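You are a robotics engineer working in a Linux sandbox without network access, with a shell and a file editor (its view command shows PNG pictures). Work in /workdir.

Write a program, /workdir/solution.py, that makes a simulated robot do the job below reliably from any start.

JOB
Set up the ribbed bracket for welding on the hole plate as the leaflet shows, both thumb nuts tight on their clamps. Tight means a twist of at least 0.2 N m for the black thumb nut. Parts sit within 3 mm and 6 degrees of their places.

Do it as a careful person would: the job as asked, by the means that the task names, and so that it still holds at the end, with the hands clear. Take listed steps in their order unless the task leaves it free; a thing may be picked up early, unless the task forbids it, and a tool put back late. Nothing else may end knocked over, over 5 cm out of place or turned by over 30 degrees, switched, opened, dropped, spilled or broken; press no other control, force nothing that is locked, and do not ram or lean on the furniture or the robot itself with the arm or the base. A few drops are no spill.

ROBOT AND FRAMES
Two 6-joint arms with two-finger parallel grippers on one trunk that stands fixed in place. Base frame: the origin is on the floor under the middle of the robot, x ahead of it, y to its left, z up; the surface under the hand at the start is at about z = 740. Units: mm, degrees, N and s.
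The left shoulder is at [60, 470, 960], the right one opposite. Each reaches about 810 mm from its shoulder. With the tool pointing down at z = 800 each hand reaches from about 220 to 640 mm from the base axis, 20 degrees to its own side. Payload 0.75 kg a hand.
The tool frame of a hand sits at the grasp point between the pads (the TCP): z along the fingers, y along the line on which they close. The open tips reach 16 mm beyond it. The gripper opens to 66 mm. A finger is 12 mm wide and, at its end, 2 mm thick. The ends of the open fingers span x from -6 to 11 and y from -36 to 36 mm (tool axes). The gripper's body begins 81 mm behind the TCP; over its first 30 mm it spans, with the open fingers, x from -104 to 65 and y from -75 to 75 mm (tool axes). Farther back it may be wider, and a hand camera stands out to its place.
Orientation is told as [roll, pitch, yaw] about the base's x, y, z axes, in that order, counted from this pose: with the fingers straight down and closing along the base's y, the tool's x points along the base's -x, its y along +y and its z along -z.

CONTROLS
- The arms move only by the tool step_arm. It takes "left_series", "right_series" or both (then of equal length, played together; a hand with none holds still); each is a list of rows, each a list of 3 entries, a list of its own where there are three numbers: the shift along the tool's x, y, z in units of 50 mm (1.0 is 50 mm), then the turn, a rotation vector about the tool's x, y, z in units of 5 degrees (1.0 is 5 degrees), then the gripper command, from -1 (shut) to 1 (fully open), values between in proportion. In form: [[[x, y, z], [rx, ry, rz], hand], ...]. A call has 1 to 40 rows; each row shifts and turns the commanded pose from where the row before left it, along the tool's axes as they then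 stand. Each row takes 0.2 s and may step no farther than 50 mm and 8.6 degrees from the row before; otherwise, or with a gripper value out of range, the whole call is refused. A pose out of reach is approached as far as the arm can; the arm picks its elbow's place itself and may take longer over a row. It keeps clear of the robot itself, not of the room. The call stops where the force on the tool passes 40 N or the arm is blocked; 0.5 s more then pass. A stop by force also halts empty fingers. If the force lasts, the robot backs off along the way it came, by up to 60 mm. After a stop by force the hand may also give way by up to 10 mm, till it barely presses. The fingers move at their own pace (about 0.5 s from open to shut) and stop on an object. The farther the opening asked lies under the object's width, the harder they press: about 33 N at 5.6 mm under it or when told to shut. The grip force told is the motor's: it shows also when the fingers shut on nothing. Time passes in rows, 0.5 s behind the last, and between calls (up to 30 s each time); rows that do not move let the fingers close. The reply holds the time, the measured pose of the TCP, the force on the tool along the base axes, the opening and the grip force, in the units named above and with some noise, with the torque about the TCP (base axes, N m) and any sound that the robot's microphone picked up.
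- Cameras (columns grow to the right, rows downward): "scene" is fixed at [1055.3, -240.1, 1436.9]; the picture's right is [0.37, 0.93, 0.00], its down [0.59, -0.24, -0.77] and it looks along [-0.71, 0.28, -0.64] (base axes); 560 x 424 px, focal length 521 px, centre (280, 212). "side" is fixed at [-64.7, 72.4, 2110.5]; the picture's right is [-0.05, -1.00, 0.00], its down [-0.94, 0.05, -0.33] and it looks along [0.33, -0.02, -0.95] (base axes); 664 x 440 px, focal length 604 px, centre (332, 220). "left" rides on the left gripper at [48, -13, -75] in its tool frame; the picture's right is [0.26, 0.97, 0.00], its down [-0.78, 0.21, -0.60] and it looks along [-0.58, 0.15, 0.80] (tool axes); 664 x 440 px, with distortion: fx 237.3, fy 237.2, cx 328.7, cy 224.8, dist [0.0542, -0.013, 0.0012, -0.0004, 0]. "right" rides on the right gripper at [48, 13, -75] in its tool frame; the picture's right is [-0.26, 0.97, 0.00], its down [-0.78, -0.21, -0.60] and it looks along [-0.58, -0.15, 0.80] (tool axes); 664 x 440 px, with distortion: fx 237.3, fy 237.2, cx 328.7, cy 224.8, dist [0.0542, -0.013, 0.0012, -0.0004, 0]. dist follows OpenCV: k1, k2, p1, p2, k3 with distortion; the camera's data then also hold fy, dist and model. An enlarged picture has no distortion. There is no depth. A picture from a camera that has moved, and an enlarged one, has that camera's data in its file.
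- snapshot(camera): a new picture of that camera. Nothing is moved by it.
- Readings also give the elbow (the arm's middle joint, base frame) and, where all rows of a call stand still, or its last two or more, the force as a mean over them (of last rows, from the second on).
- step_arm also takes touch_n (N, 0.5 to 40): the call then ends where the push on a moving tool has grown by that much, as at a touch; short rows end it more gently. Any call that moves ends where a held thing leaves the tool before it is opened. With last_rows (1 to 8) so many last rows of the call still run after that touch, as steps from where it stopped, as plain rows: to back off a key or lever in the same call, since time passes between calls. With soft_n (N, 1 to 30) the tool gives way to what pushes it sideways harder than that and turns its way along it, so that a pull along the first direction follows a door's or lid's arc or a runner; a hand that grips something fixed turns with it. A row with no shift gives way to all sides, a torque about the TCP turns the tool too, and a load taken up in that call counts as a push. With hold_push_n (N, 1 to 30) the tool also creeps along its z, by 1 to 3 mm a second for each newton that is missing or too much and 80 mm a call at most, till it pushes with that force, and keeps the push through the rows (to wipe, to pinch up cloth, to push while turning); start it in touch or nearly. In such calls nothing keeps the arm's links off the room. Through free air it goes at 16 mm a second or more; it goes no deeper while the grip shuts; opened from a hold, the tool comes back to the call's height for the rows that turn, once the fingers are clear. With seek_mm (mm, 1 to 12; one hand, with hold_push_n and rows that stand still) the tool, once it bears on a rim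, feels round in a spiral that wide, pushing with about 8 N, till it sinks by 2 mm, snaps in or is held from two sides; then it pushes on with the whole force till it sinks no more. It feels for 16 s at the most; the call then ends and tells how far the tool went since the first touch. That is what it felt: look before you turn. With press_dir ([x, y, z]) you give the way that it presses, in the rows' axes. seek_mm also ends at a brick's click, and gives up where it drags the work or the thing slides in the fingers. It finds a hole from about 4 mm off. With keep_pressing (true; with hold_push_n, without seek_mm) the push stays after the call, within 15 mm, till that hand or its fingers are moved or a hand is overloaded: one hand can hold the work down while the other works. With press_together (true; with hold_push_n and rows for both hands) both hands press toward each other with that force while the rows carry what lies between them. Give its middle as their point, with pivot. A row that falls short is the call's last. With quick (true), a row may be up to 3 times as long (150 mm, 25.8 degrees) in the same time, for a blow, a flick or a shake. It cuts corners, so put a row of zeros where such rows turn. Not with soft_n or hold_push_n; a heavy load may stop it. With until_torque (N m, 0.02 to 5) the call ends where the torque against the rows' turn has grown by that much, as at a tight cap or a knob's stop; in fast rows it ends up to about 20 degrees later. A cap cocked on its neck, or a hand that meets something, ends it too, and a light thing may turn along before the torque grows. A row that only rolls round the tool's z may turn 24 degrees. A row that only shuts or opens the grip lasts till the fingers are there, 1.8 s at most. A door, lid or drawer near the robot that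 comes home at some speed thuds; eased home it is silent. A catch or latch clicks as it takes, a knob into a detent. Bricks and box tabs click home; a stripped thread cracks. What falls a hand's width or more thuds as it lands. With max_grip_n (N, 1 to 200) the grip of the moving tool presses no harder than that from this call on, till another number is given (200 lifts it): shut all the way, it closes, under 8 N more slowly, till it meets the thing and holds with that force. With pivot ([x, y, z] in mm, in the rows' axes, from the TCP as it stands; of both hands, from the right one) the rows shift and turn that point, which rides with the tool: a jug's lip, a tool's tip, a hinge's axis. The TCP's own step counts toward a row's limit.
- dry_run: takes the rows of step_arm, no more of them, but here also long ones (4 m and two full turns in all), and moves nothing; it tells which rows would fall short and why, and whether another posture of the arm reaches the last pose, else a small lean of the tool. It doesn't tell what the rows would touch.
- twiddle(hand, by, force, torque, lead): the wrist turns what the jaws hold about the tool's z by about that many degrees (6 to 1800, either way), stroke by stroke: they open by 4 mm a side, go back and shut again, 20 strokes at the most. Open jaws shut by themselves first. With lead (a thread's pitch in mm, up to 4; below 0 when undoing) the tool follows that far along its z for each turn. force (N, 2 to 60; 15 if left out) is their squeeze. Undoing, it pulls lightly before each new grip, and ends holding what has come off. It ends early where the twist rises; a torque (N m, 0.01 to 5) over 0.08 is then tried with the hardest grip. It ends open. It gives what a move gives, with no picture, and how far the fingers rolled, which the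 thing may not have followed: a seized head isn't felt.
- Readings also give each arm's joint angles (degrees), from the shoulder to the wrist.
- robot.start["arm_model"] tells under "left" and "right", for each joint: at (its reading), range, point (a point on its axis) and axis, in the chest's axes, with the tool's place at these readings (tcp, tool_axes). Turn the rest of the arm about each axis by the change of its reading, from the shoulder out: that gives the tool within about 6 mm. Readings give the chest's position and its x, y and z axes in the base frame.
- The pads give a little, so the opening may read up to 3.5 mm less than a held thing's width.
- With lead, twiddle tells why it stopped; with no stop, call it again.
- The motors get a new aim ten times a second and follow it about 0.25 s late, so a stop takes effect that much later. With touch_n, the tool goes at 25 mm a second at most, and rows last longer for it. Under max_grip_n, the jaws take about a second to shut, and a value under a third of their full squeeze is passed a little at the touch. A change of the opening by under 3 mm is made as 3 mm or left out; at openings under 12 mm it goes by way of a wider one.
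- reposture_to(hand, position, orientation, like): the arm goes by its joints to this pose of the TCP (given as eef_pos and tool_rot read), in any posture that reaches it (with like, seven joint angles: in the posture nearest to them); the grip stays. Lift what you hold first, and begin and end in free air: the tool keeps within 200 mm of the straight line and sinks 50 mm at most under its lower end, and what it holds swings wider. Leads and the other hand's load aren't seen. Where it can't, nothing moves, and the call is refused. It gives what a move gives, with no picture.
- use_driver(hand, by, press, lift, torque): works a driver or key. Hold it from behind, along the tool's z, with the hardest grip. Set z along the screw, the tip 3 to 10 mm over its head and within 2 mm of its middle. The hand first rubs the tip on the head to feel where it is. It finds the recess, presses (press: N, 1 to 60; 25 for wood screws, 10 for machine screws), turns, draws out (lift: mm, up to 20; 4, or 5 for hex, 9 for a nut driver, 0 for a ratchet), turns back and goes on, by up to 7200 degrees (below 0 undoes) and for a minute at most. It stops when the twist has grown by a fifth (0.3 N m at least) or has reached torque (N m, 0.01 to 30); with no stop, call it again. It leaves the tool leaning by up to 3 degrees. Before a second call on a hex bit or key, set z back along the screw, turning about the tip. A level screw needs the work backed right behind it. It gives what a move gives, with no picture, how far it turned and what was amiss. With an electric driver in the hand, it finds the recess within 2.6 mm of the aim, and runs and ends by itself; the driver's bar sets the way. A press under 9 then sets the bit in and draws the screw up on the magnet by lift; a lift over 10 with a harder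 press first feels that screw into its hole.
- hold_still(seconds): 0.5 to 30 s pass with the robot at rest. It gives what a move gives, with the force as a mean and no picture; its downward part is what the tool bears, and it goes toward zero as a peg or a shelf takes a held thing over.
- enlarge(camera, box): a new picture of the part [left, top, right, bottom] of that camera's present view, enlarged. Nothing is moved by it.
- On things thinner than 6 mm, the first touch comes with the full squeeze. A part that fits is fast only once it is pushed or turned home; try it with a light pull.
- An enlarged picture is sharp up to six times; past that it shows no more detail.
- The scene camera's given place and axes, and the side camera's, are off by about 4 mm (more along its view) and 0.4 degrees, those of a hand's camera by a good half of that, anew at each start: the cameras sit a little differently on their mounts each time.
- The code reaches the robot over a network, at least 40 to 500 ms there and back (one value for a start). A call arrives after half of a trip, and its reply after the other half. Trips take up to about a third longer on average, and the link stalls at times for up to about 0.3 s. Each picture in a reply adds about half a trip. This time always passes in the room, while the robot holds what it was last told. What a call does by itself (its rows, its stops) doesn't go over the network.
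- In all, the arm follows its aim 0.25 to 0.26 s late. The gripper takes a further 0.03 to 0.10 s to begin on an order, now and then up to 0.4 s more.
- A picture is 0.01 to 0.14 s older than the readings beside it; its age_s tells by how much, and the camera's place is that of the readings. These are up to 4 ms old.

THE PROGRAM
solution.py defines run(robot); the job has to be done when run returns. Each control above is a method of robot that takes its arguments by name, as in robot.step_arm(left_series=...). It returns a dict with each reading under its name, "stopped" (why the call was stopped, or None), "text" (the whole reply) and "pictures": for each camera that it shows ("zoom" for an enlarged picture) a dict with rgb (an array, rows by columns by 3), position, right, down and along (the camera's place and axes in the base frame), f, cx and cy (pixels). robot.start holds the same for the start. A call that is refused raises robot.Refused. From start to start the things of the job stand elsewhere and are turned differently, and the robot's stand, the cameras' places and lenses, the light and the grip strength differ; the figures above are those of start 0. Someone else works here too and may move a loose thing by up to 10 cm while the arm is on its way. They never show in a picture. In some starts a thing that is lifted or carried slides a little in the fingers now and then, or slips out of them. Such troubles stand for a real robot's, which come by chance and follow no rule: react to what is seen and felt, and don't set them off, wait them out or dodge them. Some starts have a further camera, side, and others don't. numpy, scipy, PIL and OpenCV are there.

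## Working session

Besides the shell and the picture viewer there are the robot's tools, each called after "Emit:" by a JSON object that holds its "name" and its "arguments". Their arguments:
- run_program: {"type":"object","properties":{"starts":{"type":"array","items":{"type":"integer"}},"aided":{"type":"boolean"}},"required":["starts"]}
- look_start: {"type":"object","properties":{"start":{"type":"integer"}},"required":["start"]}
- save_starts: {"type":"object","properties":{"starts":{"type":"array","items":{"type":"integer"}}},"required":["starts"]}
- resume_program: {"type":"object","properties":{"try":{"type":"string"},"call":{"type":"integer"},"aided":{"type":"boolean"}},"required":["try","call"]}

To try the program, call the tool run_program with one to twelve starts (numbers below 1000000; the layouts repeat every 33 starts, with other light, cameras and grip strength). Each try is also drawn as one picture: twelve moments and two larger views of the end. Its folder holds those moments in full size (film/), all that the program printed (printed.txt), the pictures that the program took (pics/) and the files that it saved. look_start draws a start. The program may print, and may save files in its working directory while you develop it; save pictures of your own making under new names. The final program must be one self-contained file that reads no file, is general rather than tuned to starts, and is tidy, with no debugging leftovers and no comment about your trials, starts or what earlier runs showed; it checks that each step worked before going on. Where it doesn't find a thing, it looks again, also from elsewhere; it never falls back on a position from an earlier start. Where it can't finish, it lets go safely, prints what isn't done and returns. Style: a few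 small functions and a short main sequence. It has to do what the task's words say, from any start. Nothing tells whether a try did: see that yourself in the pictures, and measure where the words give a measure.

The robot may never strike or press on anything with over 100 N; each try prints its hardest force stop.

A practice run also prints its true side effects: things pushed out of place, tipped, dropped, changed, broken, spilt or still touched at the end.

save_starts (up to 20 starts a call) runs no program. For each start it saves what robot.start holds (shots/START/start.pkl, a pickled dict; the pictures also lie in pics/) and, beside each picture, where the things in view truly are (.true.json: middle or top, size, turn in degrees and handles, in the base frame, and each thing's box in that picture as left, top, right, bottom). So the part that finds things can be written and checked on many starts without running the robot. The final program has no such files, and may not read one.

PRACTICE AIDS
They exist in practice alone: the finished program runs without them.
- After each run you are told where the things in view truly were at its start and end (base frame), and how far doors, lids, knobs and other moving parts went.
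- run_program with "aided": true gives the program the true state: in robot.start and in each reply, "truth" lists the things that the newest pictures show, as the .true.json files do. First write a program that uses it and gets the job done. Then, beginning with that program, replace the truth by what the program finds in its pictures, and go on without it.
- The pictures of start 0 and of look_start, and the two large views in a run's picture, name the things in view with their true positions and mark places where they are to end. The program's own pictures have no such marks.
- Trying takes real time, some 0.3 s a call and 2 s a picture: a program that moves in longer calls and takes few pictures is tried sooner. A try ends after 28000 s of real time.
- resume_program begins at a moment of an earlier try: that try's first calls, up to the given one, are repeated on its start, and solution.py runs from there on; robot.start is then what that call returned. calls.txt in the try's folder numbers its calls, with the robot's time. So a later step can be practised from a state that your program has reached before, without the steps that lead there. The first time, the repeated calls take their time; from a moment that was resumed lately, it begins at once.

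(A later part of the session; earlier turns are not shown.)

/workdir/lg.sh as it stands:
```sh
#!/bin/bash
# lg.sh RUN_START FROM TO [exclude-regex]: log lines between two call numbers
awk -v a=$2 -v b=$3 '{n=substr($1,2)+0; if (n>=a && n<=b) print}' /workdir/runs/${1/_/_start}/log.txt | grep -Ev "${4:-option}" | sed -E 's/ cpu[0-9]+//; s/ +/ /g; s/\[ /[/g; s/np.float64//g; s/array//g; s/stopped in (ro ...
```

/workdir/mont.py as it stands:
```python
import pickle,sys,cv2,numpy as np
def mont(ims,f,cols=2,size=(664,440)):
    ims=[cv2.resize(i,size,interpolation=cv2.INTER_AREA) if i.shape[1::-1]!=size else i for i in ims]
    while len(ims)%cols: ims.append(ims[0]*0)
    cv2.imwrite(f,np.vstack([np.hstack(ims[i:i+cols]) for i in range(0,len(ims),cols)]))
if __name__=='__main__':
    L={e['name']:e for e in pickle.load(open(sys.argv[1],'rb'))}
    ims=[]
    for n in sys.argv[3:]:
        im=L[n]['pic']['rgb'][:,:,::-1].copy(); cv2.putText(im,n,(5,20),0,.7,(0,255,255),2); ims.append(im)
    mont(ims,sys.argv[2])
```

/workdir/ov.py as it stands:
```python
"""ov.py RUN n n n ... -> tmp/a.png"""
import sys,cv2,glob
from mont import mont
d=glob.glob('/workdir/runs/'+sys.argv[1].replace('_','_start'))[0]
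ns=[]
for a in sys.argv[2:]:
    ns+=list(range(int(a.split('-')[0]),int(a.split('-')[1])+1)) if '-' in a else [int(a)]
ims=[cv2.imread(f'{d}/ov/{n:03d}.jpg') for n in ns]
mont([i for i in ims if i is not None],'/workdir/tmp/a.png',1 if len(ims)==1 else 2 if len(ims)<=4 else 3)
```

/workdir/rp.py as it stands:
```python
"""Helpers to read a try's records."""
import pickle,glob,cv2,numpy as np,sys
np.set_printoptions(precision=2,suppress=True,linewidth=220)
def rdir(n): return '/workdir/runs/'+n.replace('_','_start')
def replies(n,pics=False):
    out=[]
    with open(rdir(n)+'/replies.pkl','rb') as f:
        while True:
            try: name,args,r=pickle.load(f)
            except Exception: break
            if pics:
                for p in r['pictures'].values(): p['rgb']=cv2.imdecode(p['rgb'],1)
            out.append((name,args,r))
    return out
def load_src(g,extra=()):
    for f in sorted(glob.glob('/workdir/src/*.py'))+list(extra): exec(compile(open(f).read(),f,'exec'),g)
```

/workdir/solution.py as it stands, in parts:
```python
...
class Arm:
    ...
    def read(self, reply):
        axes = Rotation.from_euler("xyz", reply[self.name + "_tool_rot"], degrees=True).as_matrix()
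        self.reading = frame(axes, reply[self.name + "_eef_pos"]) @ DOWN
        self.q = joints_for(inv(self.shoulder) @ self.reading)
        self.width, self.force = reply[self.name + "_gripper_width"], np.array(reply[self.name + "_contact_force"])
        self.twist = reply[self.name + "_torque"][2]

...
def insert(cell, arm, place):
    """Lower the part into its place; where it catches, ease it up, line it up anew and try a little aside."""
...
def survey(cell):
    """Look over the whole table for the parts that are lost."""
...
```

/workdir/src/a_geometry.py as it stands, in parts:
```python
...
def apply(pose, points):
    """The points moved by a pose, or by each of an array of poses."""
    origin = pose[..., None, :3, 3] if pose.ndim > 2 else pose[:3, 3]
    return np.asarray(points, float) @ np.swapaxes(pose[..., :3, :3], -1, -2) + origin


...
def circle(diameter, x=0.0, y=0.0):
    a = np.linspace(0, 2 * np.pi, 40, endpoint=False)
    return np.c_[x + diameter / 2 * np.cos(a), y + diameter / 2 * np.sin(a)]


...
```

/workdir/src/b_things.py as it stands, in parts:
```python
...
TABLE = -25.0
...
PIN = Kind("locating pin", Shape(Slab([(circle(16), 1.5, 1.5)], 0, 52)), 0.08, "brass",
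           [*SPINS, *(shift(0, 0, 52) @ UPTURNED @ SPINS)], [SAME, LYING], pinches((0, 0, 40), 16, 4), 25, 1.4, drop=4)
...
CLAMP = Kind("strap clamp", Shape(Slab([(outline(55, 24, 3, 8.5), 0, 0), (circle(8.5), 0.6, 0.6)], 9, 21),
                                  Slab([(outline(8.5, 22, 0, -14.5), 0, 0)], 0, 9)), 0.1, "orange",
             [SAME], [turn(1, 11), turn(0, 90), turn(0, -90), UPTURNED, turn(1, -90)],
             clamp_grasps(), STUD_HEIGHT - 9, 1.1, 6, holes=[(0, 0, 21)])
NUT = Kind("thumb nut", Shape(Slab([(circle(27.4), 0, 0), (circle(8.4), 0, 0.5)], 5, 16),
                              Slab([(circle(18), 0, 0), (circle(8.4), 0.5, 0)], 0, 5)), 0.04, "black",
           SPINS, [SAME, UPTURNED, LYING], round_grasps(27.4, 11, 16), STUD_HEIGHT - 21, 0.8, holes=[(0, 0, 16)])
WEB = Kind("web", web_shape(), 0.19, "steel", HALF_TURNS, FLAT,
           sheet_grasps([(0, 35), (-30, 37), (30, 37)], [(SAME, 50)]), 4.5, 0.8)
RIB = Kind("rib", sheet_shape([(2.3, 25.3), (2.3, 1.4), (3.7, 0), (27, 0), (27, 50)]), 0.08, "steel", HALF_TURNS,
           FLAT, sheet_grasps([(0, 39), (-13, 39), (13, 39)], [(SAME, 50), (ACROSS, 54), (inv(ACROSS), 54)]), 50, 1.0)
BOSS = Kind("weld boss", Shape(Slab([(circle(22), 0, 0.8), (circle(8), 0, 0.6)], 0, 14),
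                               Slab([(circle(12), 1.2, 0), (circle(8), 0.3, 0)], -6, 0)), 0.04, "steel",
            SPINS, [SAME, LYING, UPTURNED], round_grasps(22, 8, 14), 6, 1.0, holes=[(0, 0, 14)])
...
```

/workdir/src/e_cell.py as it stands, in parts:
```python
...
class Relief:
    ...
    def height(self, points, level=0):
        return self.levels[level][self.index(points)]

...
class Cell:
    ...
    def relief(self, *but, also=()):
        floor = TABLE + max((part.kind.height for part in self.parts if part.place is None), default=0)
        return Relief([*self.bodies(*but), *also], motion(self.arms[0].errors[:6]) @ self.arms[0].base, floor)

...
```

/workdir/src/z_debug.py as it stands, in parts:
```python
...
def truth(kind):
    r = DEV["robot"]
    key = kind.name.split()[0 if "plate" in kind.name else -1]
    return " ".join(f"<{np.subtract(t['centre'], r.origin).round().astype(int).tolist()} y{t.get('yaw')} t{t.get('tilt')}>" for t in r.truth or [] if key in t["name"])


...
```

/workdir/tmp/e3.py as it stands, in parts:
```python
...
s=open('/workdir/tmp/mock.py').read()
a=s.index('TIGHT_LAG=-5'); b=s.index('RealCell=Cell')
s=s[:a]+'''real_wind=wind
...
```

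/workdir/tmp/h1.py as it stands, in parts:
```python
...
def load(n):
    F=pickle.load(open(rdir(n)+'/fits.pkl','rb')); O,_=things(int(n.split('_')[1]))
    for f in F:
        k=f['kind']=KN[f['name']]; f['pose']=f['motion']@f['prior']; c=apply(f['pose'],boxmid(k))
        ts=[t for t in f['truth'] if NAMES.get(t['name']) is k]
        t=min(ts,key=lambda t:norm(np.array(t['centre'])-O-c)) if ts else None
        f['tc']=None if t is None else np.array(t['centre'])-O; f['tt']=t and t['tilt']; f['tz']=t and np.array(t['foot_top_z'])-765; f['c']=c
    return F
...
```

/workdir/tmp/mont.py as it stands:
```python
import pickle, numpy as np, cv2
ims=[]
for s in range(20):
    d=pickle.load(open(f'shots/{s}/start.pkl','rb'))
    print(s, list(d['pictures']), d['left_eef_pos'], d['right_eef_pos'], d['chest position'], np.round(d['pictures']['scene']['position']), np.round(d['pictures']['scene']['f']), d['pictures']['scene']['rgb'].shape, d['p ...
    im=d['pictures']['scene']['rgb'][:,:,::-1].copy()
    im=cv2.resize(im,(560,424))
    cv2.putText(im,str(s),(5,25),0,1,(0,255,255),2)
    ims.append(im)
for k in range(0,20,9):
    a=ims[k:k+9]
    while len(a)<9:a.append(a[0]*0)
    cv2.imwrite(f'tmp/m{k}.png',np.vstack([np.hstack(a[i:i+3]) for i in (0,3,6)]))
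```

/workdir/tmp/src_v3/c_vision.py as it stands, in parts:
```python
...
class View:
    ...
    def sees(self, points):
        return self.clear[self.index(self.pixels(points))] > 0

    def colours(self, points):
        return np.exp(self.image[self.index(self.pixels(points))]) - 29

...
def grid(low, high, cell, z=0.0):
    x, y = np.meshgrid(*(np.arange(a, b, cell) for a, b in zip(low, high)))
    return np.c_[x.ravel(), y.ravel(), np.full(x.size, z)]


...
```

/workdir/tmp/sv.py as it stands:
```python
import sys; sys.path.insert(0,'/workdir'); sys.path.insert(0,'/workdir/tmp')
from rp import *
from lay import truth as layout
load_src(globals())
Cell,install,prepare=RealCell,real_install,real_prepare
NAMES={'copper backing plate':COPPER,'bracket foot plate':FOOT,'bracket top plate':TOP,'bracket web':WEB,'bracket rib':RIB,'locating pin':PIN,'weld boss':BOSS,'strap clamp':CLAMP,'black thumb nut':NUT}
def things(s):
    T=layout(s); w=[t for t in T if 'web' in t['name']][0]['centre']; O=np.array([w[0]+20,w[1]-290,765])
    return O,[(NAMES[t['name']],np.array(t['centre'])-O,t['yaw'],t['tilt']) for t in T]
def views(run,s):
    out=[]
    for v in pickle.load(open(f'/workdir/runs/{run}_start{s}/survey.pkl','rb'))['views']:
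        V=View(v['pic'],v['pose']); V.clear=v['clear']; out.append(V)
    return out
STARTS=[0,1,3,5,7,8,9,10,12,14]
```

```bash
cd /workdir && cat tmp/harvest.py; cat tmp/lay.py; ls tmp | tr '\n' ' '; ls shots; ls runs/*/survey.pkl
```

```text
"""harvest.py RUN_START...: replays a try exactly with its own solution.py; saves every fit with its view and the truth."""
import sys,os,pickle,re,cv2,numpy as np
sys.path.insert(0,'/workdir')
from rp import replies,rdir
def go(n):
    src=open(rdir(n)+'/solution.py').read()
    G={'__name__':'sol'}; exec(src,G)
    R=replies(n)
    dec=lambda r: dict(r,pictures={k:dict(p,rgb=cv2.imdecode(p['rgb'],1)) for k,p in r['pictures'].items()})
    class Robot:
        Refused=KeyError; i=0; start=dec(R[0][2]); truth=None
        def __getattr__(s,name):
            def call(**k):
                s.i+=1
                if s.i>=len(R): raise EOFError
                assert R[s.i][0]==name,(s.i,name,R[s.i][0])
                s.truth=R[s.i][2].get('truth') or s.truth
                return dec(R[s.i][2])
            return call
    robot=Robot(); out=[]; cells=[]
    def note(what,*a):
        if len(a)>2 and isinstance(a[1],G['Fit']) :
            G['DEV']['n']+=1
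            if what in('held','confirm','close'):
                name,found,view,bodies,*others=a; cell=cells[0]
                arm=min(cell.arms,key=lambda a:np.linalg.norm((a.pose@a.mount-view.pose)[:3,3]))
                nm=lambda s:next((k.name for k,_ in G['LEAFLET'] if k.shape is s),'hole')
                out.append(dict(n=G['DEV']['n'],what=what,name=name,call=robot.i,prior=bodies[0][1],motion=found.motion,score=found.score,tool=arm.pose,arm=arm.name,
                    rgb=cv2.imencode('.png',view.rgb)[1],f=view.f,centre=view.centre,cam=view.pose,clear=cv2.imencode('.png',view.clear)[1],others=[(nm(s),p) for s,p in others[0]],truth=robot.truth,hold=arm.hold,width=arm.width))
    for k in('trace','checkpoint','say'): G[k]=lambda *a:None
    G['note']=note; G['truth']=lambda k:''
    def Cell(r): cells.append(G['RealCell'](r)); return cells[0]
    G.update(Cell=Cell,install=G['real_install'],prepare=G['real_prepare'],identify=G['real_identify'])
    body=G['run'].__closure__[0].cell_contents
    try: body(robot)
    except (EOFError,AssertionError,G['Mishap']) as e: print('ended',repr(e))
    print(n,robot.i,len(R),len(out))
    pickle.dump(out,open(rdir(n)+'/fits.pkl','wb'))
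for n in sys.argv[1:]: go(n)
import pickle, numpy as np, json,cv2,sys
sys.path.insert(0,'/workdir')
from mont import mont
def rect(p,z,x0,x1,y0,y1,res):
    xs=np.arange(x1,x0,-res); ys=np.arange(y1,y0,-res)
    X,Y=np.meshgrid(xs,ys,indexing='ij')
    P=np.stack([X,Y,np.full_like(X,z)],-1)-p['position']
    u=P@p['right']/(P@p['along'])*p['f']+p['cx']; v=P@p['down']/(P@p['along'])*p['f']+p['cy']
    return cv2.remap(p['rgb'][:,:,::-1].copy(),(u-.5).astype('f4'),(v-.5).astype('f4'),cv2.INTER_CUBIC)
def truth(s):
    T={}
    for c in('scene','side','left','right'):
        for t in json.load(open(f'/workdir/shots/{s}/pics/000_{c}.true.json'))['things']: T[t['name'],tuple(t['centre'])]=t
    return list(T.values())
if __name__=='__main__':
  ims=[]
  for s in range(20):
    d=pickle.load(open(f'shots/{s}/start.pkl','rb')); w=[t for t in truth(s) if 'web' in t['name']][0]['centre']; X,Y=w[0]+20,w[1]-290
    im=rect(d['pictures']['side'],745,X-320,X+380,Y-500,Y+500,2.)
    cv2.putText(im,f'{s} {X:.0f} {Y:.0f}',(5,15),0,.5,(0,255,255)); cv2.drawMarker(im,(250,190),(0,255,0)); ims.append(im)
  mont(ims,'tmp/a.png',4,(500,350))
a.png b.png b1.py b2.py b3.py b4.py b5.py band_288.pkl band_404.pkl e1.py e2.py e3.py e4.py e5.py e6.py ed.py f1.py fake.py g1.py g2.py g3.py g4.py g5.py g6.py g7.py g8.py ga.txt geo1.pkl geo2.pkl geo3.pkl h1.py h2.py h3.py h4.py harvest.py id1.py id2.py id2_1055.pkl id3.py id4.py id5.txt id6.txt id_1039.pkl id_1055.pkl id_778.pkl idres.pkl k1.py k2.py k3.py k4.py k5.py k6.py k7.py lay.py m0.png m18.png m9.png mock.py mont.py n1.py o1.txt o2.txt p1.py p2.py p3.py p4.py p5.py p6.py p7.py plot.py ps.txt ramp.pkl ramp2.pkl rect.py replay.py s1.py src_old src_v2 src_v3 sv.py t1.py t2.py t3.py t4.py tr.py tr2.py vt.py w1.py w2.py w3.py w4.py w5.py w6.py w7.py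 w8.py watchdog.sh 0
1
10
11
12
13
14
15
16
17
18
19
2
3
33
34
35
36
37
38
39
4
40
41
42
43
44
45
46
47
48
49
5
50
51
52
6
7
8
9
runs/016_start0/survey.pkl
runs/016_start1/survey.pkl
runs/018_start0/survey.pkl
runs/018_start1/survey.pkl
runs/018_start10/survey.pkl
runs/018_start12/survey.pkl
runs/018_start14/survey.pkl
runs/018_start3/survey.pkl
runs/018_start5/survey.pkl
runs/018_start7/survey.pkl
runs/018_start8/survey.pkl
runs/018_start9/survey.pkl
runs/023_start10/survey.pkl
runs/023_start12/survey.pkl
runs/023_start16/survey.pkl
runs/023_start17/survey.pkl
runs/023_start18/survey.pkl
runs/023_start3/survey.pkl
runs/023_start4/survey.pkl
runs/023_start5/survey.pkl
runs/023_start6/survey.pkl
runs/023_start7/survey.pkl
runs/023_start8/survey.pkl
runs/023_start9/survey.pkl
```

View /workdir/runs/025_start14/film.png

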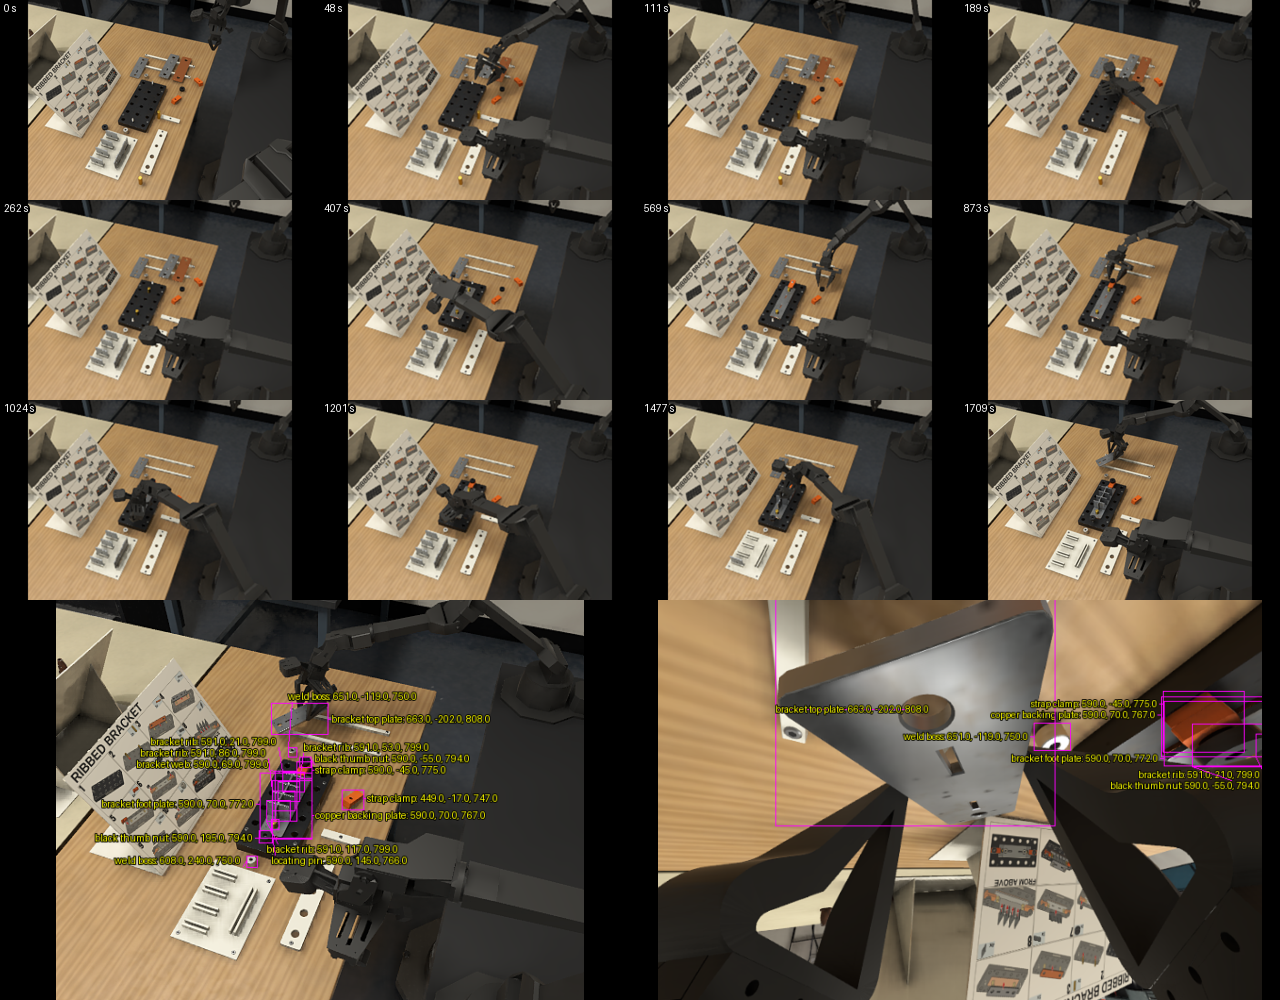

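```bash
cd /workdir && cat > tmp/hs.py <<'EOF'
"""hs.py RUN_START...: replays a try up to its first survey and saves the views and the arms' state."""
import sys,os,pickle,re,cv2,numpy as np
sys.path.insert(0,'/workdir')
from rp import replies,rdir
def go(n):
    src=open(rdir(n)+'/solution.py').read()
    G={'__name__':'sol'}; exec(src,G)
    R=replies(n)
    dec=lambda r: dict(r,pictures={k:dict(p,rgb=cv2.imdecode(p['rgb'],1)) for k,p in r['pictures'].items()})
    class Robot:
        Refused=KeyError; i=0; start=dec(R[0][2]); truth=None
        def __getattr__(s,name):
            def call(**k):
                s.i+=1
                assert R[s.i][0]==name,(s.i,name,R[s.i][0])
                return dec(R[s.i][2])
            return call
    robot=Robot(); cells=[]
    for k in('trace','checkpoint','say','note'): G[k]=lambda *a:None
    def Cell(r): cells.append(G['RealCell'](r)); return cells[0]
    def identify(cell,kind,views,*a):
        pickle.dump(dict(views=[dict(pic=dict(rgb=v.rgb,f=v.f,cx=v.centre[0]+.5,cy=v.centre[1]+.5),pose=v.pose,clear=v.clear) for v in views],
            bases=[a.base for a in cell.arms],errors=[a.errors for a in cell.arms],mounts=[a.mount for a in cell.arms]),open(rdir(n)+'/survey.pkl','wb'))
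        print(n,robot.i,len(views)); raise EOFError
    G.update(Cell=Cell,install=G['real_install'],prepare=G['real_prepare'],identify=identify)
    try: G['run'].__closure__[0].cell_contents(robot)
    except EOFError: pass
for n in sys.argv[1:]: go(n)
EOF
export OMP_NUM_THREADS=1
(python3 tmp/hs.py 025_0 025_1 025_2 025_3 025_11 025_13 025_14 025_15 025_16 &) ; python3 tmp/hs.py 024_12 024_17 024_4 024_5 024_6 024_7 024_8 024_9; sleep 8; python3 -c "
import pickle;d=pickle.load(open('/workdir/runs/023_start10/survey.pkl','rb'));print(d.keys(),len(d['views']))"
```

```text
024_12 59 12
024_17 56 12
024_4 57 12
024_5 58 12
024_6 57 12
024_7 57 12
024_8 57 12
024_9 58 12
025_0 57 12
025_1 57 12
025_2 56 12
025_3 58 12
025_11 57 12
025_13 58 12
025_14 60 12
025_15 57 12
025_16 56 12
dict_keys(['bases', 'views']) 12
```

```bash
cd /workdir && cat > tmp/f2.py <<'EOF'
"""f2.py RUN_START...: the finder against the truth."""
exec(open('/workdir/tmp/sv.py').read())
import time
ALL='025_0 025_1 025_2 025_3 025_11 025_13 025_14 025_15 025_16 024_12 024_17 024_4 024_5 024_6 024_7 024_8 024_9 023_10 023_18 018_0 018_1 018_14 023_3 023_5 023_16'.split()
def setup(n):
    run,s=n.split('_'); s=int(s)
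    O,T=things(s); V=views(run,s); d=pickle.load(open(f'/workdir/runs/{run}_start{s}/survey.pkl','rb'))
    class R: start=pickle.load(open(f'/workdir/shots/{s}/start.pkl','rb'))
    cell=Cell(R)
    for k,a in enumerate(cell.arms):
        a.base=d['bases'][k]
        if 'errors' in d: a.errors=d['errors'][k]
    return cell,V,T
def centre(kind,pose): return apply(pose,(kind.shape.corners.min(0)+kind.shape.corners.max(0))/2)
EOF
cat > tmp/f3.py <<'EOF'
exec(open('/workdir/tmp/f2.py').read())
from mont import mont
cell,V,T=setup(sys.argv[1])
mont([v.rgb[:,:,::-1] for v in V],'/workdir/tmp/a.png',3,(620,410))
for k,c,y,t in T: print(k.name,c,y,t)
EOF
python3 tmp/f3.py 025_14
```

```text
copper plate [-105. -310.  -13.] -90.0 0
foot plate [ -30. -308.  -13.] -91.0 0
top plate [ 123. -239.  -14.] -90.0 6
web [-20. 290.  10.] -90.0 0
rib [ 58. 356.   5.] 0.0 0
rib [ 58. 312.   5.] 0.0 0
rib [ 58. 268.   5.] 0.0 0
rib [ 58. 224.   5.] 0.0 0
locating pin [-138.  370.    1.] 10.0 0
weld boss [ 18. 170. -15.] -80.0 0
strap clamp [-141.  -87.  -18.] 68.0 11
locating pin [-96.  45.   1.] 151.0 0
weld boss [  61. -189.  -15.] -10.0 0
strap clamp [-214. -247.  -18.] 137.0 11
thumb nut [115. 186. -17.] 68.0 0
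thumb nut [-148. -164.  -17.] 171.0 0
```

View /workdir/tmp/a.png

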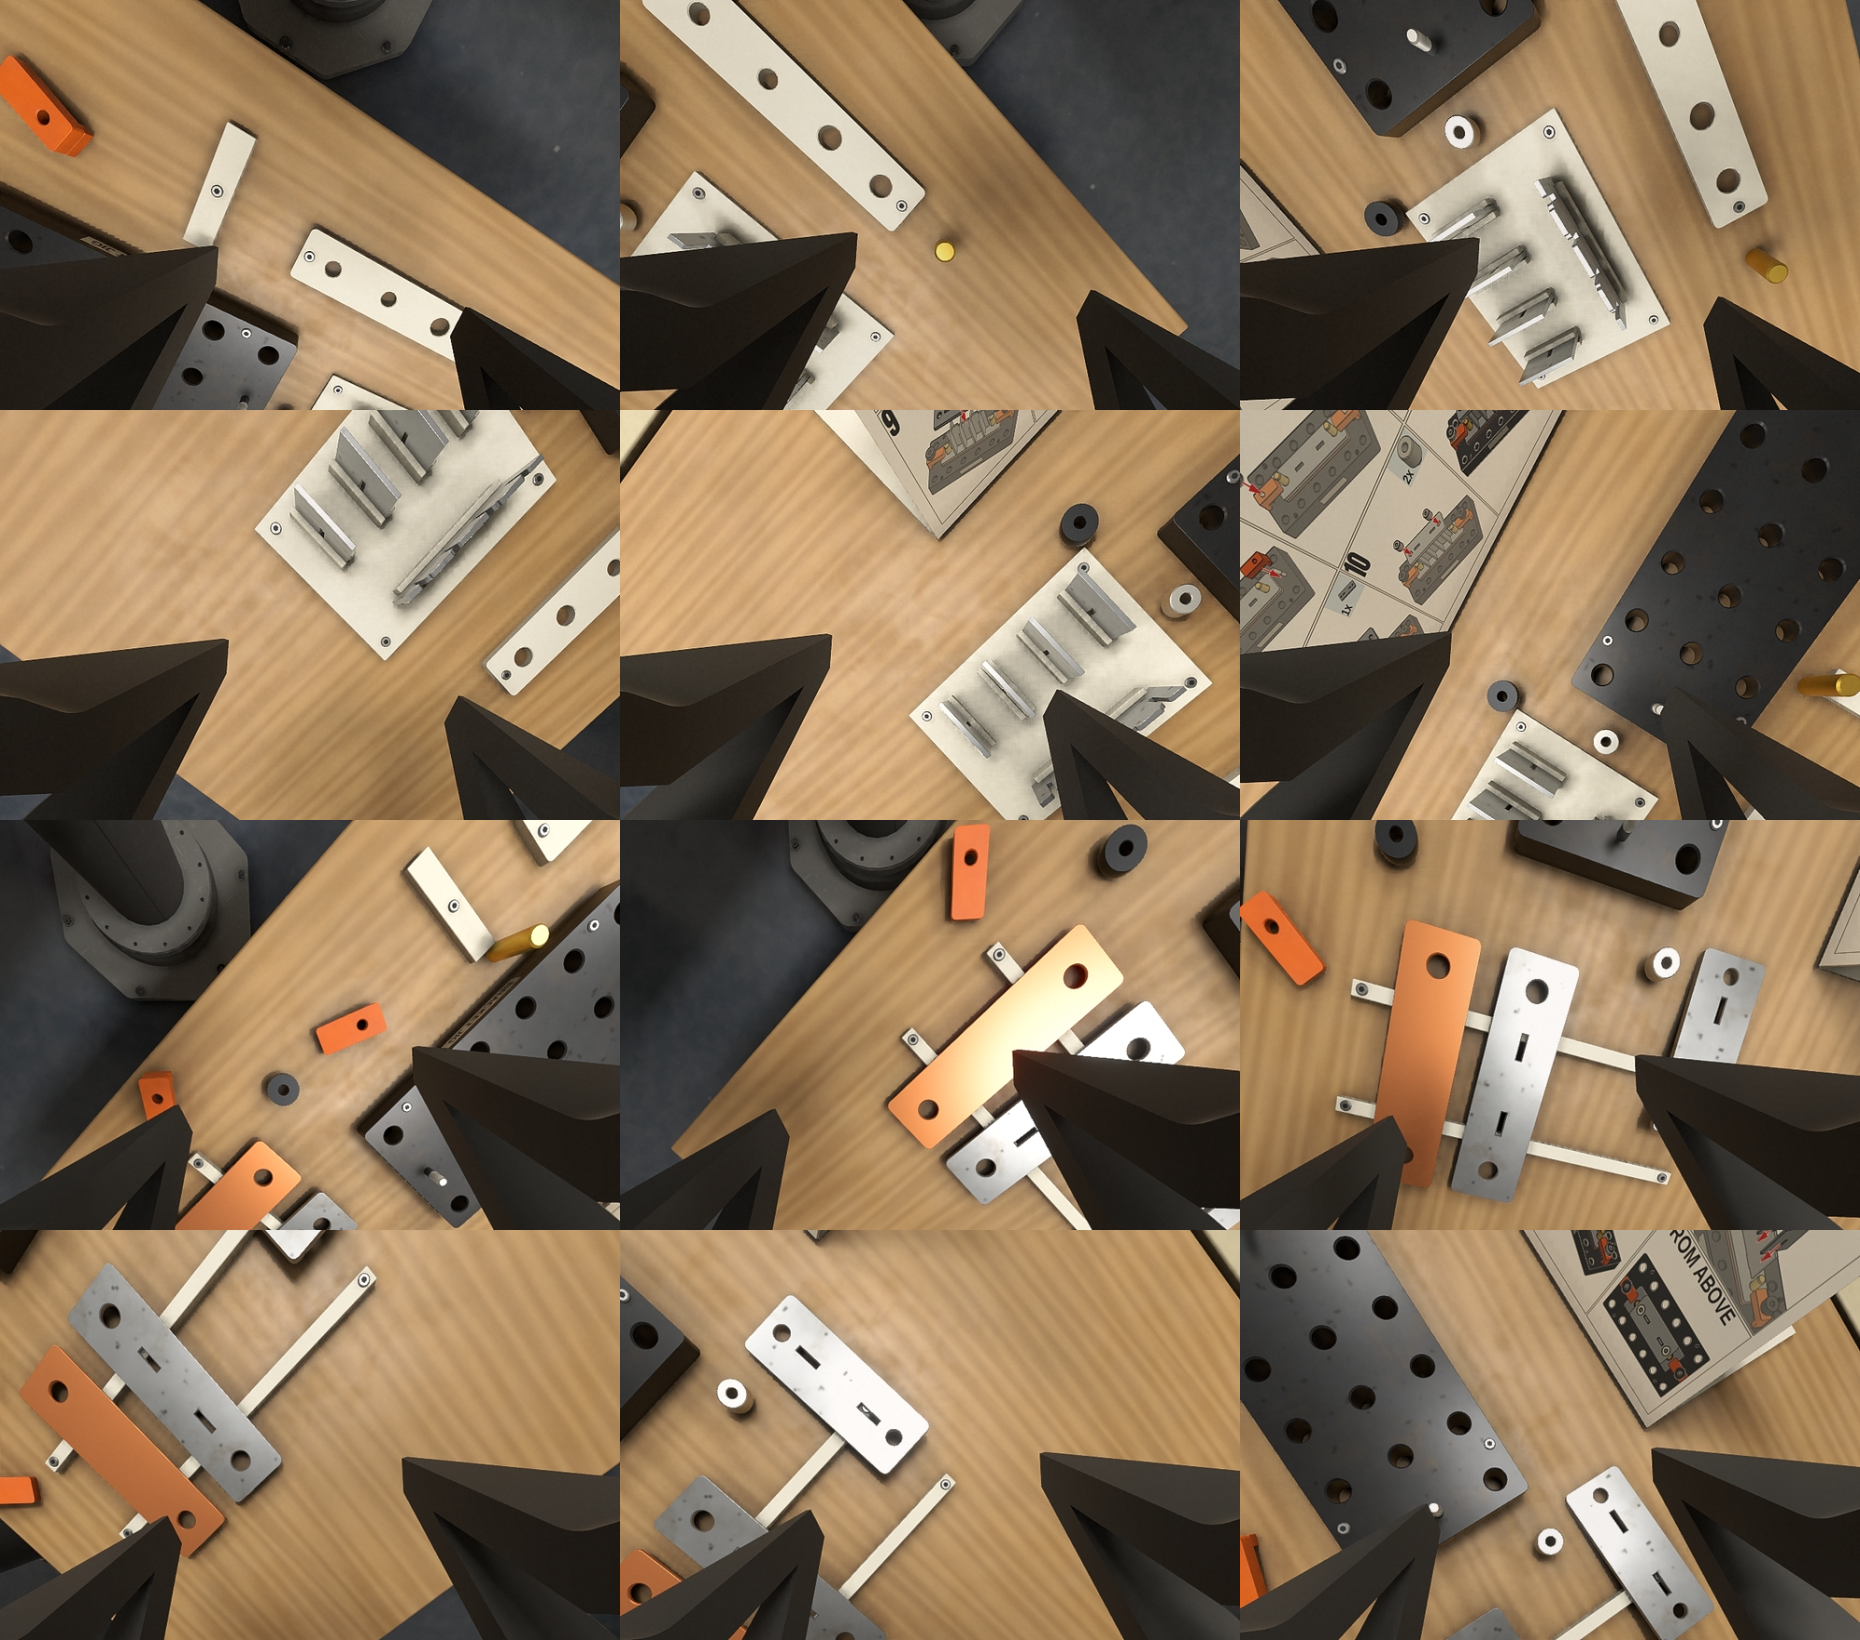

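```bash
cd /workdir && cat > tmp/f4.py <<'EOF'
exec(open('/workdir/tmp/f2.py').read())
def feats(c):
    r,g,b=np.moveaxis(np.log(c+8),-1,0); return np.c_[r-g,g-b,g]
out={}
for n in ALL:
    cell,V,T=setup(n)
    rel=cell.relief()
    sp=grid((-200,-500),(150,500),10,TABLE); sp=sp[(rel.height(sp,4)<=TABLE)&(norm(sp[:,None,:2]-np.array([c[:2] for _,c,_,_ in T]),axis=2).min(1)>60)]
    for a,name in enumerate(('left','right')):
        C={}
        for v in V[6*a:6*a+6]:
            C.setdefault('wood',[]).append(v.colours(sp[v.sees(sp)]))
            fur=np.array([(x,y,TABLE+10) for y in(-265,-355) for x in range(-150,130,20)]+[(-150+k,35.5,-15) for k in(-30,-20,20,30)]+[(-140,220+k,-15) for k in range(-80,81,20)])
            fur=fur[norm(fur[:,None,:2]-np.array([c[:2] for _,c,_,_ in T]),axis=2).min(1)>70]
            C.setdefault('fur',[]).append(v.colours(fur[v.sees(fur)]))
            for k,c,y,t in T:
                if k in(WEB,RIB): continue
                d={CLAMP:18,NUT:20,BOSS:15,PIN:8}.get(k,40)
                top={CLAMP:9,NUT:8,BOSS:10,PIN:20}.get(k,2)
                p=c+np.c_[circle(d)[::2],np.full(20,top)]
                C.setdefault(k.name,[]).append(v.colours(p[v.sees(p)]))
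        out[n,name]={k:np.vstack(v) for k,v in C.items()}
pickle.dump(out,open('tmp/col.pkl','wb'))
for k,C in out.items():
    print(k[0],k[1][0],' '.join(f"{nm[:4]} {np.median(feats(C[nm]),0).round(2)}" for nm in('wood','fur','strap clamp','locating pin','copper plate','thumb nut','weld boss') if len(C.get(nm,[]))))
EOF
python3 tmp/f4.py | tr -s ' '
```

```text
025_0 l wood [0.23 0.29 5.18] fur [0.1 0.13 5.07] stra [0.7 0.73 4.84] loca [0.24 0.89 5.05] thum [ 0.02 -0.02 4.12] weld [0.05 0.05 5.22]
025_0 r wood [0.18 0.28 5.06] fur [0. 0.03 5.47] stra [0.4 0.31 5.18] loca [0. 0.01 5.57] copp [0.46 0.43 4.75] thum [-0.05 -0.08 4.53] weld [-0. -0. 5.58]
025_1 l wood [0.21 0.3 5.06] fur [0.03 0.05 5.48] stra [0.74 0.84 4.72] loca [0.2 0.83 5.11] thum [-0.01 -0.06 4.2 ] weld [0.01 0.01 5.42]
025_1 r wood [0.18 0.29 4.9 ] fur [-0.01 0.03 5.38] stra [0.6 0.45 4.78] copp [0.47 0.44 4.53] thum [-0.05 -0.08 4.31]
025_2 l wood [0.18 0.26 5.03] fur [0.01 0.03 5.39] stra [0.71 0.85 4.66] loca [0.17 0.82 5.03] thum [-0.05 -0.08 4.18] weld [-0.01 -0. 5.37]
025_2 r wood [0.22 0.28 5. ] fur [0.04 0.04 5.48] stra [0.65 0.54 4.89] copp [0.51 0.44 4.66] thum [ 0. -0.06 4.24]
025_3 l wood [0.16 0.31 5.16] fur [-0.01 0.05 5.46] stra [0.68 0.75 4.58] loca [0.11 0.72 5.23] thum [-0.07 -0.05 4.58] weld [-0.01 0.02 5.42]
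025_3 r wood [0.19 0.31 5.01] fur [0.01 0.05 5.45] stra [0.61 0.63 4.83] copp [0.44 0.45 4.71] thum [-0.04 -0.04 4.97] weld [0.02 0.02 5.47]
025_11 l wood [0.14 0.26 5.13] fur [-0.02 0.04 5.25] stra [0.56 0.44 4.93] loca [0.09 0.71 5.34] thum [-0.08 -0.09 4.36] weld [-0.04 -0.01 5.33]
025_11 r wood [0.09 0.23 5.04] fur [-0.05 0. 5.28] stra [0.55 0.51 4.93] loca [-0. 0.51 5.57] copp [0.38 0.38 4.69] thum [-0.14 -0.12 4.51] weld [-0. -0. 5.57]
025_13 l wood [0.2 0.29 5.14] fur [0.03 0.06 5.43] stra [0.58 0.44 4.92] loca [0.19 0.8 5.17] thum [-0.02 -0.05 4.3 ] weld [0.01 0.03 5.26]
025_13 r wood [0.2 0.3 4.98] fur [0.02 0.05 5.45] stra [0.51 0.41 5.06] copp [0.47 0.44 4.69] thum [-0.02 -0.05 4.59] weld [-0. 0. 5.57]
025_14 l wood [0.21 0.34 5.06] fur [0.04 0.1 5.37] stra [0.74 0.9 4.71] loca [0.21 0.9 4.98] thum [ 0. -0. 4.36] weld [0.02 0.05 5.47]
025_14 r wood [0.21 0.33 5.02] fur [0.03 0.08 5.48] stra [0.68 0.62 4.79] loca [0.02 0.25 5.54] copp [0.48 0.5 4.83] thum [-0. -0.01 4.44] weld [0.01 0.01 5.55]
025_15 l wood [0.21 0.32 5.2 ] fur [0.04 0.07 5.47] stra [0.73 0.88 4.84] loca [0.12 0.55 5.39] thum [ 0.01 -0.01 4.11] weld [0.01 0.03 5.55]
025_15 r wood [0.18 0.3 5.03] fur [0.01 0.05 5.36] stra [0.7 0.8 4.75] loca [0.11 0.44 5.14] copp [0.44 0.44 4.86] thum [-0.04 -0.06 4.3 ] weld [-0.01 0.01 5.5 ]
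025_16 l wood [0.24 0.35 5.05] fur [0.06 0.09 5.33] stra [0.76 0.79 4.62] loca [0.02 0.37 5.53] weld [0.04 0.05 5.33]
025_16 r wood [0.24 0.35 4.93] fur [0.04 0.08 5.43] stra [0.69 0.63 4.72] copp [0.52 0.48 4.55] thum [ 0. -0.02 4.5 ]
024_12 l wood [0.13 0.26 5.18] fur [-0.04 0.02 5.5 ] stra [0.68 0.89 4.73] loca [0.13 0.82 5.04] thum [-0.09 -0.08 4.37] weld [-0.02 0. 5.58]
024_12 r wood [0.15 0.26 4.99] fur [-0.03 -0. 5.5 ] stra [0.65 0.66 4.76] copp [0.43 0.4 4.66] thum [-0.06 -0.08 3.75]
024_17 l wood [0.17 0.28 4.99] fur [-0.01 0.04 5.31] stra [0.67 0.63 4.66] loca [0.16 0.82 4.92] thum [-0.06 -0.06 3.9 ] weld [-0.02 -0. 5.52]
024_17 r wood [0.17 0.28 4.94] fur [-0.02 0.03 5.24] stra [0.64 0.56 4.77] copp [0.24 0.32 5.17] thum [-0.08 -0.09 4.66]
024_4 l wood [0.13 0.24 5.16] fur [-0.04 0. 5.51] stra [0.48 0.36 5.02] loca [0.12 0.78 5.16] thum [-0.09 -0.09 4.08] weld [-0.04 -0.03 5.52]
024_4 r wood [0.23 0.28 4.98] fur [ 0.03 -0.01 5.11] copp [0.5 0.43 4.67] thum [ 0.01 -0.07 4.05] weld [ 0.04 -0.01 5.5 ]
024_5 l wood [0.19 0.32 5.11] fur [0.01 0.07 5.43] stra [0.57 0.43 4.99] loca [0. 0.14 5.57] thum [-0.04 -0.04 4.12] weld [0. 0. 5.57]
024_5 r wood [0.21 0.31 4.88] fur [0.02 0.06 5.41] stra [0.67 0.58 4.57] copp [0.49 0.45 4.56] thum [-0.02 -0.05 4.46]
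024_6 l wood [0.12 0.25 5.17] fur [-0.04 0.02 5.43] stra [0.6 0.57 4.86] loca [0.04 0.66 5.52] thum [-0.1 -0.08 4.01] weld [-0.06 -0. 5.06]
024_6 r wood [0.21 0.31 4.89] fur [0.01 0.04 5.41] stra [0.66 0.6 4.43] copp [0.48 0.44 4.65] thum [-0.03 -0.06 4.35] weld [ 0.01 -0. 5.54]
024_7 l wood [0.15 0.27 4.93] fur [-0.02 0.03 5.21] stra [0.66 0.69 4.59] loca [0.14 0.81 5.08] weld [-0.03 -0.01 5.4 ]
024_7 r wood [0.2 0.33 4.91] fur [0.01 0.06 5.4 ] stra [0.52 0.36 5.03] copp [0.47 0.46 4.67] thum [-0.04 -0.04 4.12]
024_8 l wood [0.18 0.28 5.11] fur [-0.01 0.02 5.48] stra [0.65 0.7 4.79] loca [-0. 0.19 5.46] thum [-0.04 -0.06 4.31] weld [-0.01 0.01 5.28]
024_8 r wood [0.16 0.27 5.1 ] fur [-0.02 0.01 5.5 ] stra [0.47 0.36 5.05] copp [0.44 0.44 4.78] thum [-0.07 -0.08 4.78] weld [-0.02 0.01 5.53]
024_9 l wood [0.17 0.27 5.25] fur [-0. 0.01 5.57] stra [0.7 0.67 4.62] loca [0.17 0.82 5.27] thum [-0.04 -0.06 4.15] weld [0. 0. 5.56]
024_9 r wood [0.2 0.34 5. ] fur [0.01 0.07 5.45] stra [0.58 0.5 4.96] copp [0.47 0.48 4.74] thum [-0.03 -0.03 4.26]
023_10 l wood [0.19 0.27 5.15] fur [0.03 0.06 5.3 ] stra [0.64 0.54 4.91] loca [0.22 0.85 4.87] thum [-0.02 -0.05 4.16] weld [0. 0. 5.56]
023_10 r wood [0.18 0.3 5. ] fur [-0.01 0.05 5.45] loca [0.04 0.59 5.49] copp [0.45 0.46 4.77] thum [-0.04 -0.05 4.13]
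023_18 l wood [0.23 0.3 5.14] fur [0.06 0.07 5.39] stra [0.52 0.36 4.99] loca [0.07 0.39 5.42] thum [ 0.03 -0.03 4.37] weld [0.04 0.03 5.4 ]
023_18 r wood [0.22 0.28 4.98] fur [0.02 0.03 5.45] stra [0.66 0.64 4.77] copp [0.5 0.44 4.67] thum [ 0.01 -0.06 3.96]
018_0 l wood [0.22 0.28 5.21] fur [-0. 0.05 5.51] stra [0.64 0.65 4.92] loca [0.21 0.81 5.31] thum [ 0.02 -0.03 4.59] weld [0.05 0.05 5.27]
018_0 r wood [0.18 0.28 5.1 ] fur [0. 0.02 5.56] copp [0.21 0.29 5.36] weld [0. 0. 5.58]
018_1 l wood [0.19 0.26 5.06] fur [0.03 0.05 5.43] stra [0.71 0.72 4.68] loca [0.2 0.83 5.05] thum [-0.01 -0.06 4.25] weld [0.02 0.02 5.26]
018_1 r wood [0.18 0.28 4.93] fur [-0.01 0.04 5.4 ] copp [0.4 0.41 5.13]
018_14 l wood [0.21 0.32 5.15] fur [0.03 0.09 5.47] stra [0.66 0.61 4.79] loca [0.02 0.25 5.54] thum [-0. -0. 4.33] weld [0.03 0.07 5.34]
018_14 r wood [0.21 0.32 5.03] fur [0.03 0.08 5.48] stra [0.54 0.4 4.95] copp [0.24 0.32 5.24] weld [0.01 0.01 5.55]
023_3 l wood [0.16 0.32 5.11] fur [-0.01 0.05 5.47] stra [0.68 0.74 4.6 ] loca [0.15 0.83 5.04] thum [-0.07 -0.05 4.37] weld [-0.01 0.01 5.47]
023_3 r wood [0.19 0.3 5.04] fur [0.01 0.04 5.46] stra [0.61 0.63 4.9 ] copp [0.42 0.45 5. ] thum [-0.04 -0.04 4.98] weld [0.02 0.02 5.53]
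023_5 l wood [0.19 0.32 5.11] fur [0.01 0.07 5.43] stra [0.58 0.42 4.99] loca [0. 0.19 5.57] thum [-0.04 -0.04 4.13] weld [0. 0. 5.57]
023_5 r wood [0.22 0.32 4.86] fur [0.02 0.06 5.4 ] stra [0.59 0.44 4.88] copp [0.5 0.45 4.48] thum [-0.02 -0.05 4.45]
023_16 l wood [0.24 0.34 5.06] fur [0.06 0.08 5.46] stra [0.76 0.78 4.61] loca [0. 0.34 5.57] weld [0.04 0.05 5.33]
023_16 r wood [0.24 0.35 4.93] fur [0.04 0.08 5.43] stra [0.72 0.69 4.76] copp [0.51 0.48 4.66] thum [ 0. -0.02 4.57]
```

```bash
cd /workdir && W=200 ./lg.sh 025_0 50 58 "zzz" | grep -E "boss" ; ./lg.sh 025_0 540 620 "settle|register" | head -70; python3 ov.py 025_0 217-224
```

```text
[57 t122] option weld boss 0.57 [-70.34 -266.04 -3.75] [0.01 1. -0.05]
[57 t122] option weld boss 0.53 [117.9 -20.18 -14.65] [0. 0.01 1. ]
[57 t122] option weld boss 0.44 [-103.83 277.55 -14.08] [-0. 0. 1.]
[57 t122] option weld boss 0.44 [-104.28 277.83 -14.88] [-0. 0. -1.]
[57 t122] option weld boss 0.31 [-154.24 -356.53 -12.62] [-0. 1. -0.02]
[57 t122] option weld boss 0.30 [-41.76 301.59 -19.39] [-1. 0.01 -0.09]
[57 t122] option weld boss 0.29 [-41.58 262.97 -10.3 ] [-0.99 0. -0.1 ]
[57 t122] option weld boss 0.26 [-149.01 -265.01 -1.42] [0.02 1. -0.05]
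[57 t122] option weld boss 0.25 [45.5 -359.49 -5.8 ] [-0. 1. -0.06]
[57 t122] option weld boss 0.24 [47.02 -265.44 -3.53] [0. 1. -0.06]
[57 t122] option weld boss 0.23 [47.13 -265.44 -4.12] [0.01 1. -0.06]
[57 t122] option weld boss 0.23 [27.17 -356.27 2.03] [0.03 1. -0.03]
[540 t1147] held top plate #213 score 0.66 n472 [-0.11 0.4 0.45 -0.73 0.63 0.01]
[540 t1147] held top plate #214 score 0.67 n474 [-0.09 0.4 0.44 -0.75 0.74 0. ]
[540 t1147] inserted top plate 0.54 0.76 0.00
[544 t1152] confirm top plate #216 score 0.70 n523 [0.13 -0.13 0.56 -0.04 0.25 -0.23]
[544 t1152] confirmed top plate [0.49 0.73] <[0, 0, 62] y-90.0 t0>
[544 t1152] CHECKPOINT weld boss call 544
[544 t1152] plan weld boss 4.27 ('right', 'fit', ([0., 0., 8.]), 22, 38, 55)
[549 t1163] close weld boss #217 score 0.33 n139 [1.73 -0.35 -1.66 -1.78 -0.01 0.64]
[549 t1163] close weld boss #218 score 0.32 n141 [11.26 -0.39 -2.68 -1.35 -0.13 0.17]
[549 t1163] MISHAP the weld boss is not where it was seen <[-102, 277, -15] y-36.0 t0> <[118, -20, -15] y126.0 t0>
[557 t1176] option weld boss 0.33 [-151.45 -267.24 -3.12] [-0.02 1. -0.03]
[557 t1176] option weld boss 0.28 [-12.51 -267.41 -5.26] [0. 1. -0.06]
[557 t1176] option weld boss 0.26 [22.23 -267.07 0.57] [0. 1. -0.06]
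[557 t1176] option weld boss 0.25 [-69.8 -264.15 -10.48] [0.01 1. -0.01]
[557 t1176] option weld boss 0.23 [41.48 -354.94 -3.12] [0. -0.99 -0.13]
[557 t1176] option weld boss 0.19 [-34.13 -355.84 3.08] [0. -0.99 -0.14]
[557 t1176] option weld boss 0.16 [40.75 -261.99 -4.21] [0.04 -1. -0.03]
[557 t1176] option weld boss 0.14 [-95.19 -355.92 2.19] [-0. -0.99 -0.13]
[557 t1176] option weld boss 0 [0. -59. 70.58] [0. 0. 1.]
[557 t1176] option weld boss 0.33 [-151.35 -267.31 -4.04] [-0.02 1. -0.03]
[557 t1176] option weld boss 0.30 [-126.62 -267.56 -8.56] [0. 1. -0.03]
[557 t1176] option weld boss 0.25 [-153.47 -262.46 -9.66] [-0.02 -1. -0.03]
[557 t1176] option weld boss 0.24 [-85.29 -264.59 -10.72] [-0.03 1. -0.02]
[557 t1176] option weld boss 0.23 [-14.87 -266.75 -6.91] [0. 1. -0.07]
[557 t1176] option weld boss 0.22 [-72.6 -263.49 -1.41] [0. 1. -0.01]
[557 t1176] option weld boss 0.19 [-44.38 -262.29 -5.25] [0. -1. -0.01]
[557 t1176] option weld boss 0.18 [-0.2 -262.1 -3.24] [0.02 -1. -0.02]
[557 t1176] option weld boss 0 [0. -59. 70.58] [0. 0. 1.]
[557 t1176] plan weld boss 3.98 ('right', 'fit', ([0. , 0. , 11.5]), 22, 42, 50)
[559 t1185] close weld boss #219 score 0.51 n174 [-2.73 2.08 1.12 -4.75 -0.1 -1.01]
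[563 t1192] gripped right 0.00 22 [-0.4 -0.39 -1.15 -0.22 -0.06 -0.15]
[564 t1193] MISHAP the fingers missed the weld boss <[-102, 277, -15] y-36.0 t0> <[118, -20, -15] y126.0 t0>
[566 t1197] plan weld boss 4.91 ('right', 'fit', ([0., 0., 8.]), 22, 41, 55)
[568 t1200] close weld boss #220 score 0.47 n175 [-0.26 0.62 4.17 -0.69 0.01 0.12]
[571 t1206] gripped right 0.00 22 [0.05 -0.31 -0.87 -0.04 -0.13 0.08]
[572 t1207] MISHAP the fingers missed the weld boss <[-102, 277, -15] y-36.0 t0> <[118, -20, -15] y126.0 t0>
[574 t1210] plan weld boss 5.12 ('right', 'fit', ([0., 0., 8.]), 22, 47, 50)
[576 t1213] close weld boss #221 score 0.43 n173 [0.09 1.18 -0.45 -3.23 -0. -0.12]
[576 t1213] close weld boss #222 score 0.43 n175 [0.07 1.37 0.58 -3.24 0.03 -0.13]
[576 t1213] MISHAP the weld boss is not where it was seen <[-102, 277, -15] y-36.0 t0> <[118, -20, -15] y126.0 t0>
[584 t1225] option weld boss 0.29 [-141.99 -267.44 -4.54] [-0.02 1. -0.06]
[584 t1225] option weld boss 0.29 [-116.26 -267.56 -8.14] [-0. 1. -0.06]
[584 t1225] option weld boss 0.27 [-52.41 -266.82 1.26] [0.02 1. 0.01]
[584 t1225] option weld boss 0.26 [-153.57 -265.06 -9.83] [0.01 1. -0.09]
[584 t1225] option weld boss 0.25 [-36.17 -266.89 0.41] [-0.01 1. -0.06]
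[584 t1225] option weld boss 0.19 [-65.11 -355.43 3.16] [0. -0.99 -0.14]
[584 t1225] option weld boss 0.19 [-113.31 -355.44 2.52] [0. -0.99 -0.14]
[584 t1225] option weld boss 0.16 [-97.67 -262.03 -3.5 ] [0.04 -1. -0.03]
[584 t1225] option weld boss 0 [0. -59. 70.58] [0. 0. 1.]
[584 t1225] option weld boss 0.28 [-116.26 -267.59 -8.03] [0. 1. -0.06]
[584 t1225] option weld boss 0.27 [-153.42 -264.91 -9.44] [0. 1. -0.08]
[584 t1225] option weld boss 0.26 [-155.67 -355.33 -0.87] [0.02 -0.99 -0.14]
[584 t1225] option weld boss 0.26 [-87.42 -264.14 -8.47] [0.01 1. -0.03]
[584 t1225] option weld boss 0.24 [-35.9 -266.78 -0.23] [-0.02 1. -0.06]
[584 t1225] option weld boss 0.20 [-103.46 -355.46 3.35] [0. -0.99 -0.14]
[584 t1225] option weld boss 0.19 [-66.85 -355.48 3.58] [0. -0.99 -0.13]
[584 t1225] option weld boss 0.18 [-96.64 -262.04 -2.93] [0.01 -1. -0.02]
[584 t1225] option weld boss 0.18 [-48.72 -262.08 -4.4 ] [0.04 -1. -0.01]
[584 t1225] option weld boss 0 [0. -59. 70.58] [0. 0. 1.]
[610 t1279] option weld boss 0.46 [-103.3 277.06 -15.24] [-0. -0. -1.]
[610 t1279] option weld boss 0.44 [-103.06 276.82 -13.98] [-0. 0. 1.]
[610 t1279] option weld boss 0.29 [86.16 -354.98 -8.03] [0.01 1. -0. ]
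[610 t1279] option weld boss 0.27 [-11.4 -357.32 -22.03] [-0.01 1. -0.03]
[610 t1279] option weld boss 0.27 [-34.82 -262.35 -15.16] [0. -0.98 -0.2 ]
[610 t1279] option weld boss 0.26 [37.74 -357.58 -21.35] [0.03 1. -0.05]
[610 t1279] option weld boss 0.23 [220.84 -214.54 -18.74] [-0.2 -0.98 -0.05]
[610 t1279] option weld boss 0.16 [88.25 -351.9 9. ] [-0. -1. -0.09]
[610 t1279] found [('weld boss', [118.0, -20.0, -15.0]), ('weld boss', [-103.0, 277.0, -15.0])]
[610 t1279] plan weld boss 13.59 ('left', 'set down', ([0., 0., 8.]), 22, 5, 5)
[613 t1294] close weld boss #223 score 0.39 n244 [1.61 -0.03 2.01 -0.04 0.16 -0. ]
```

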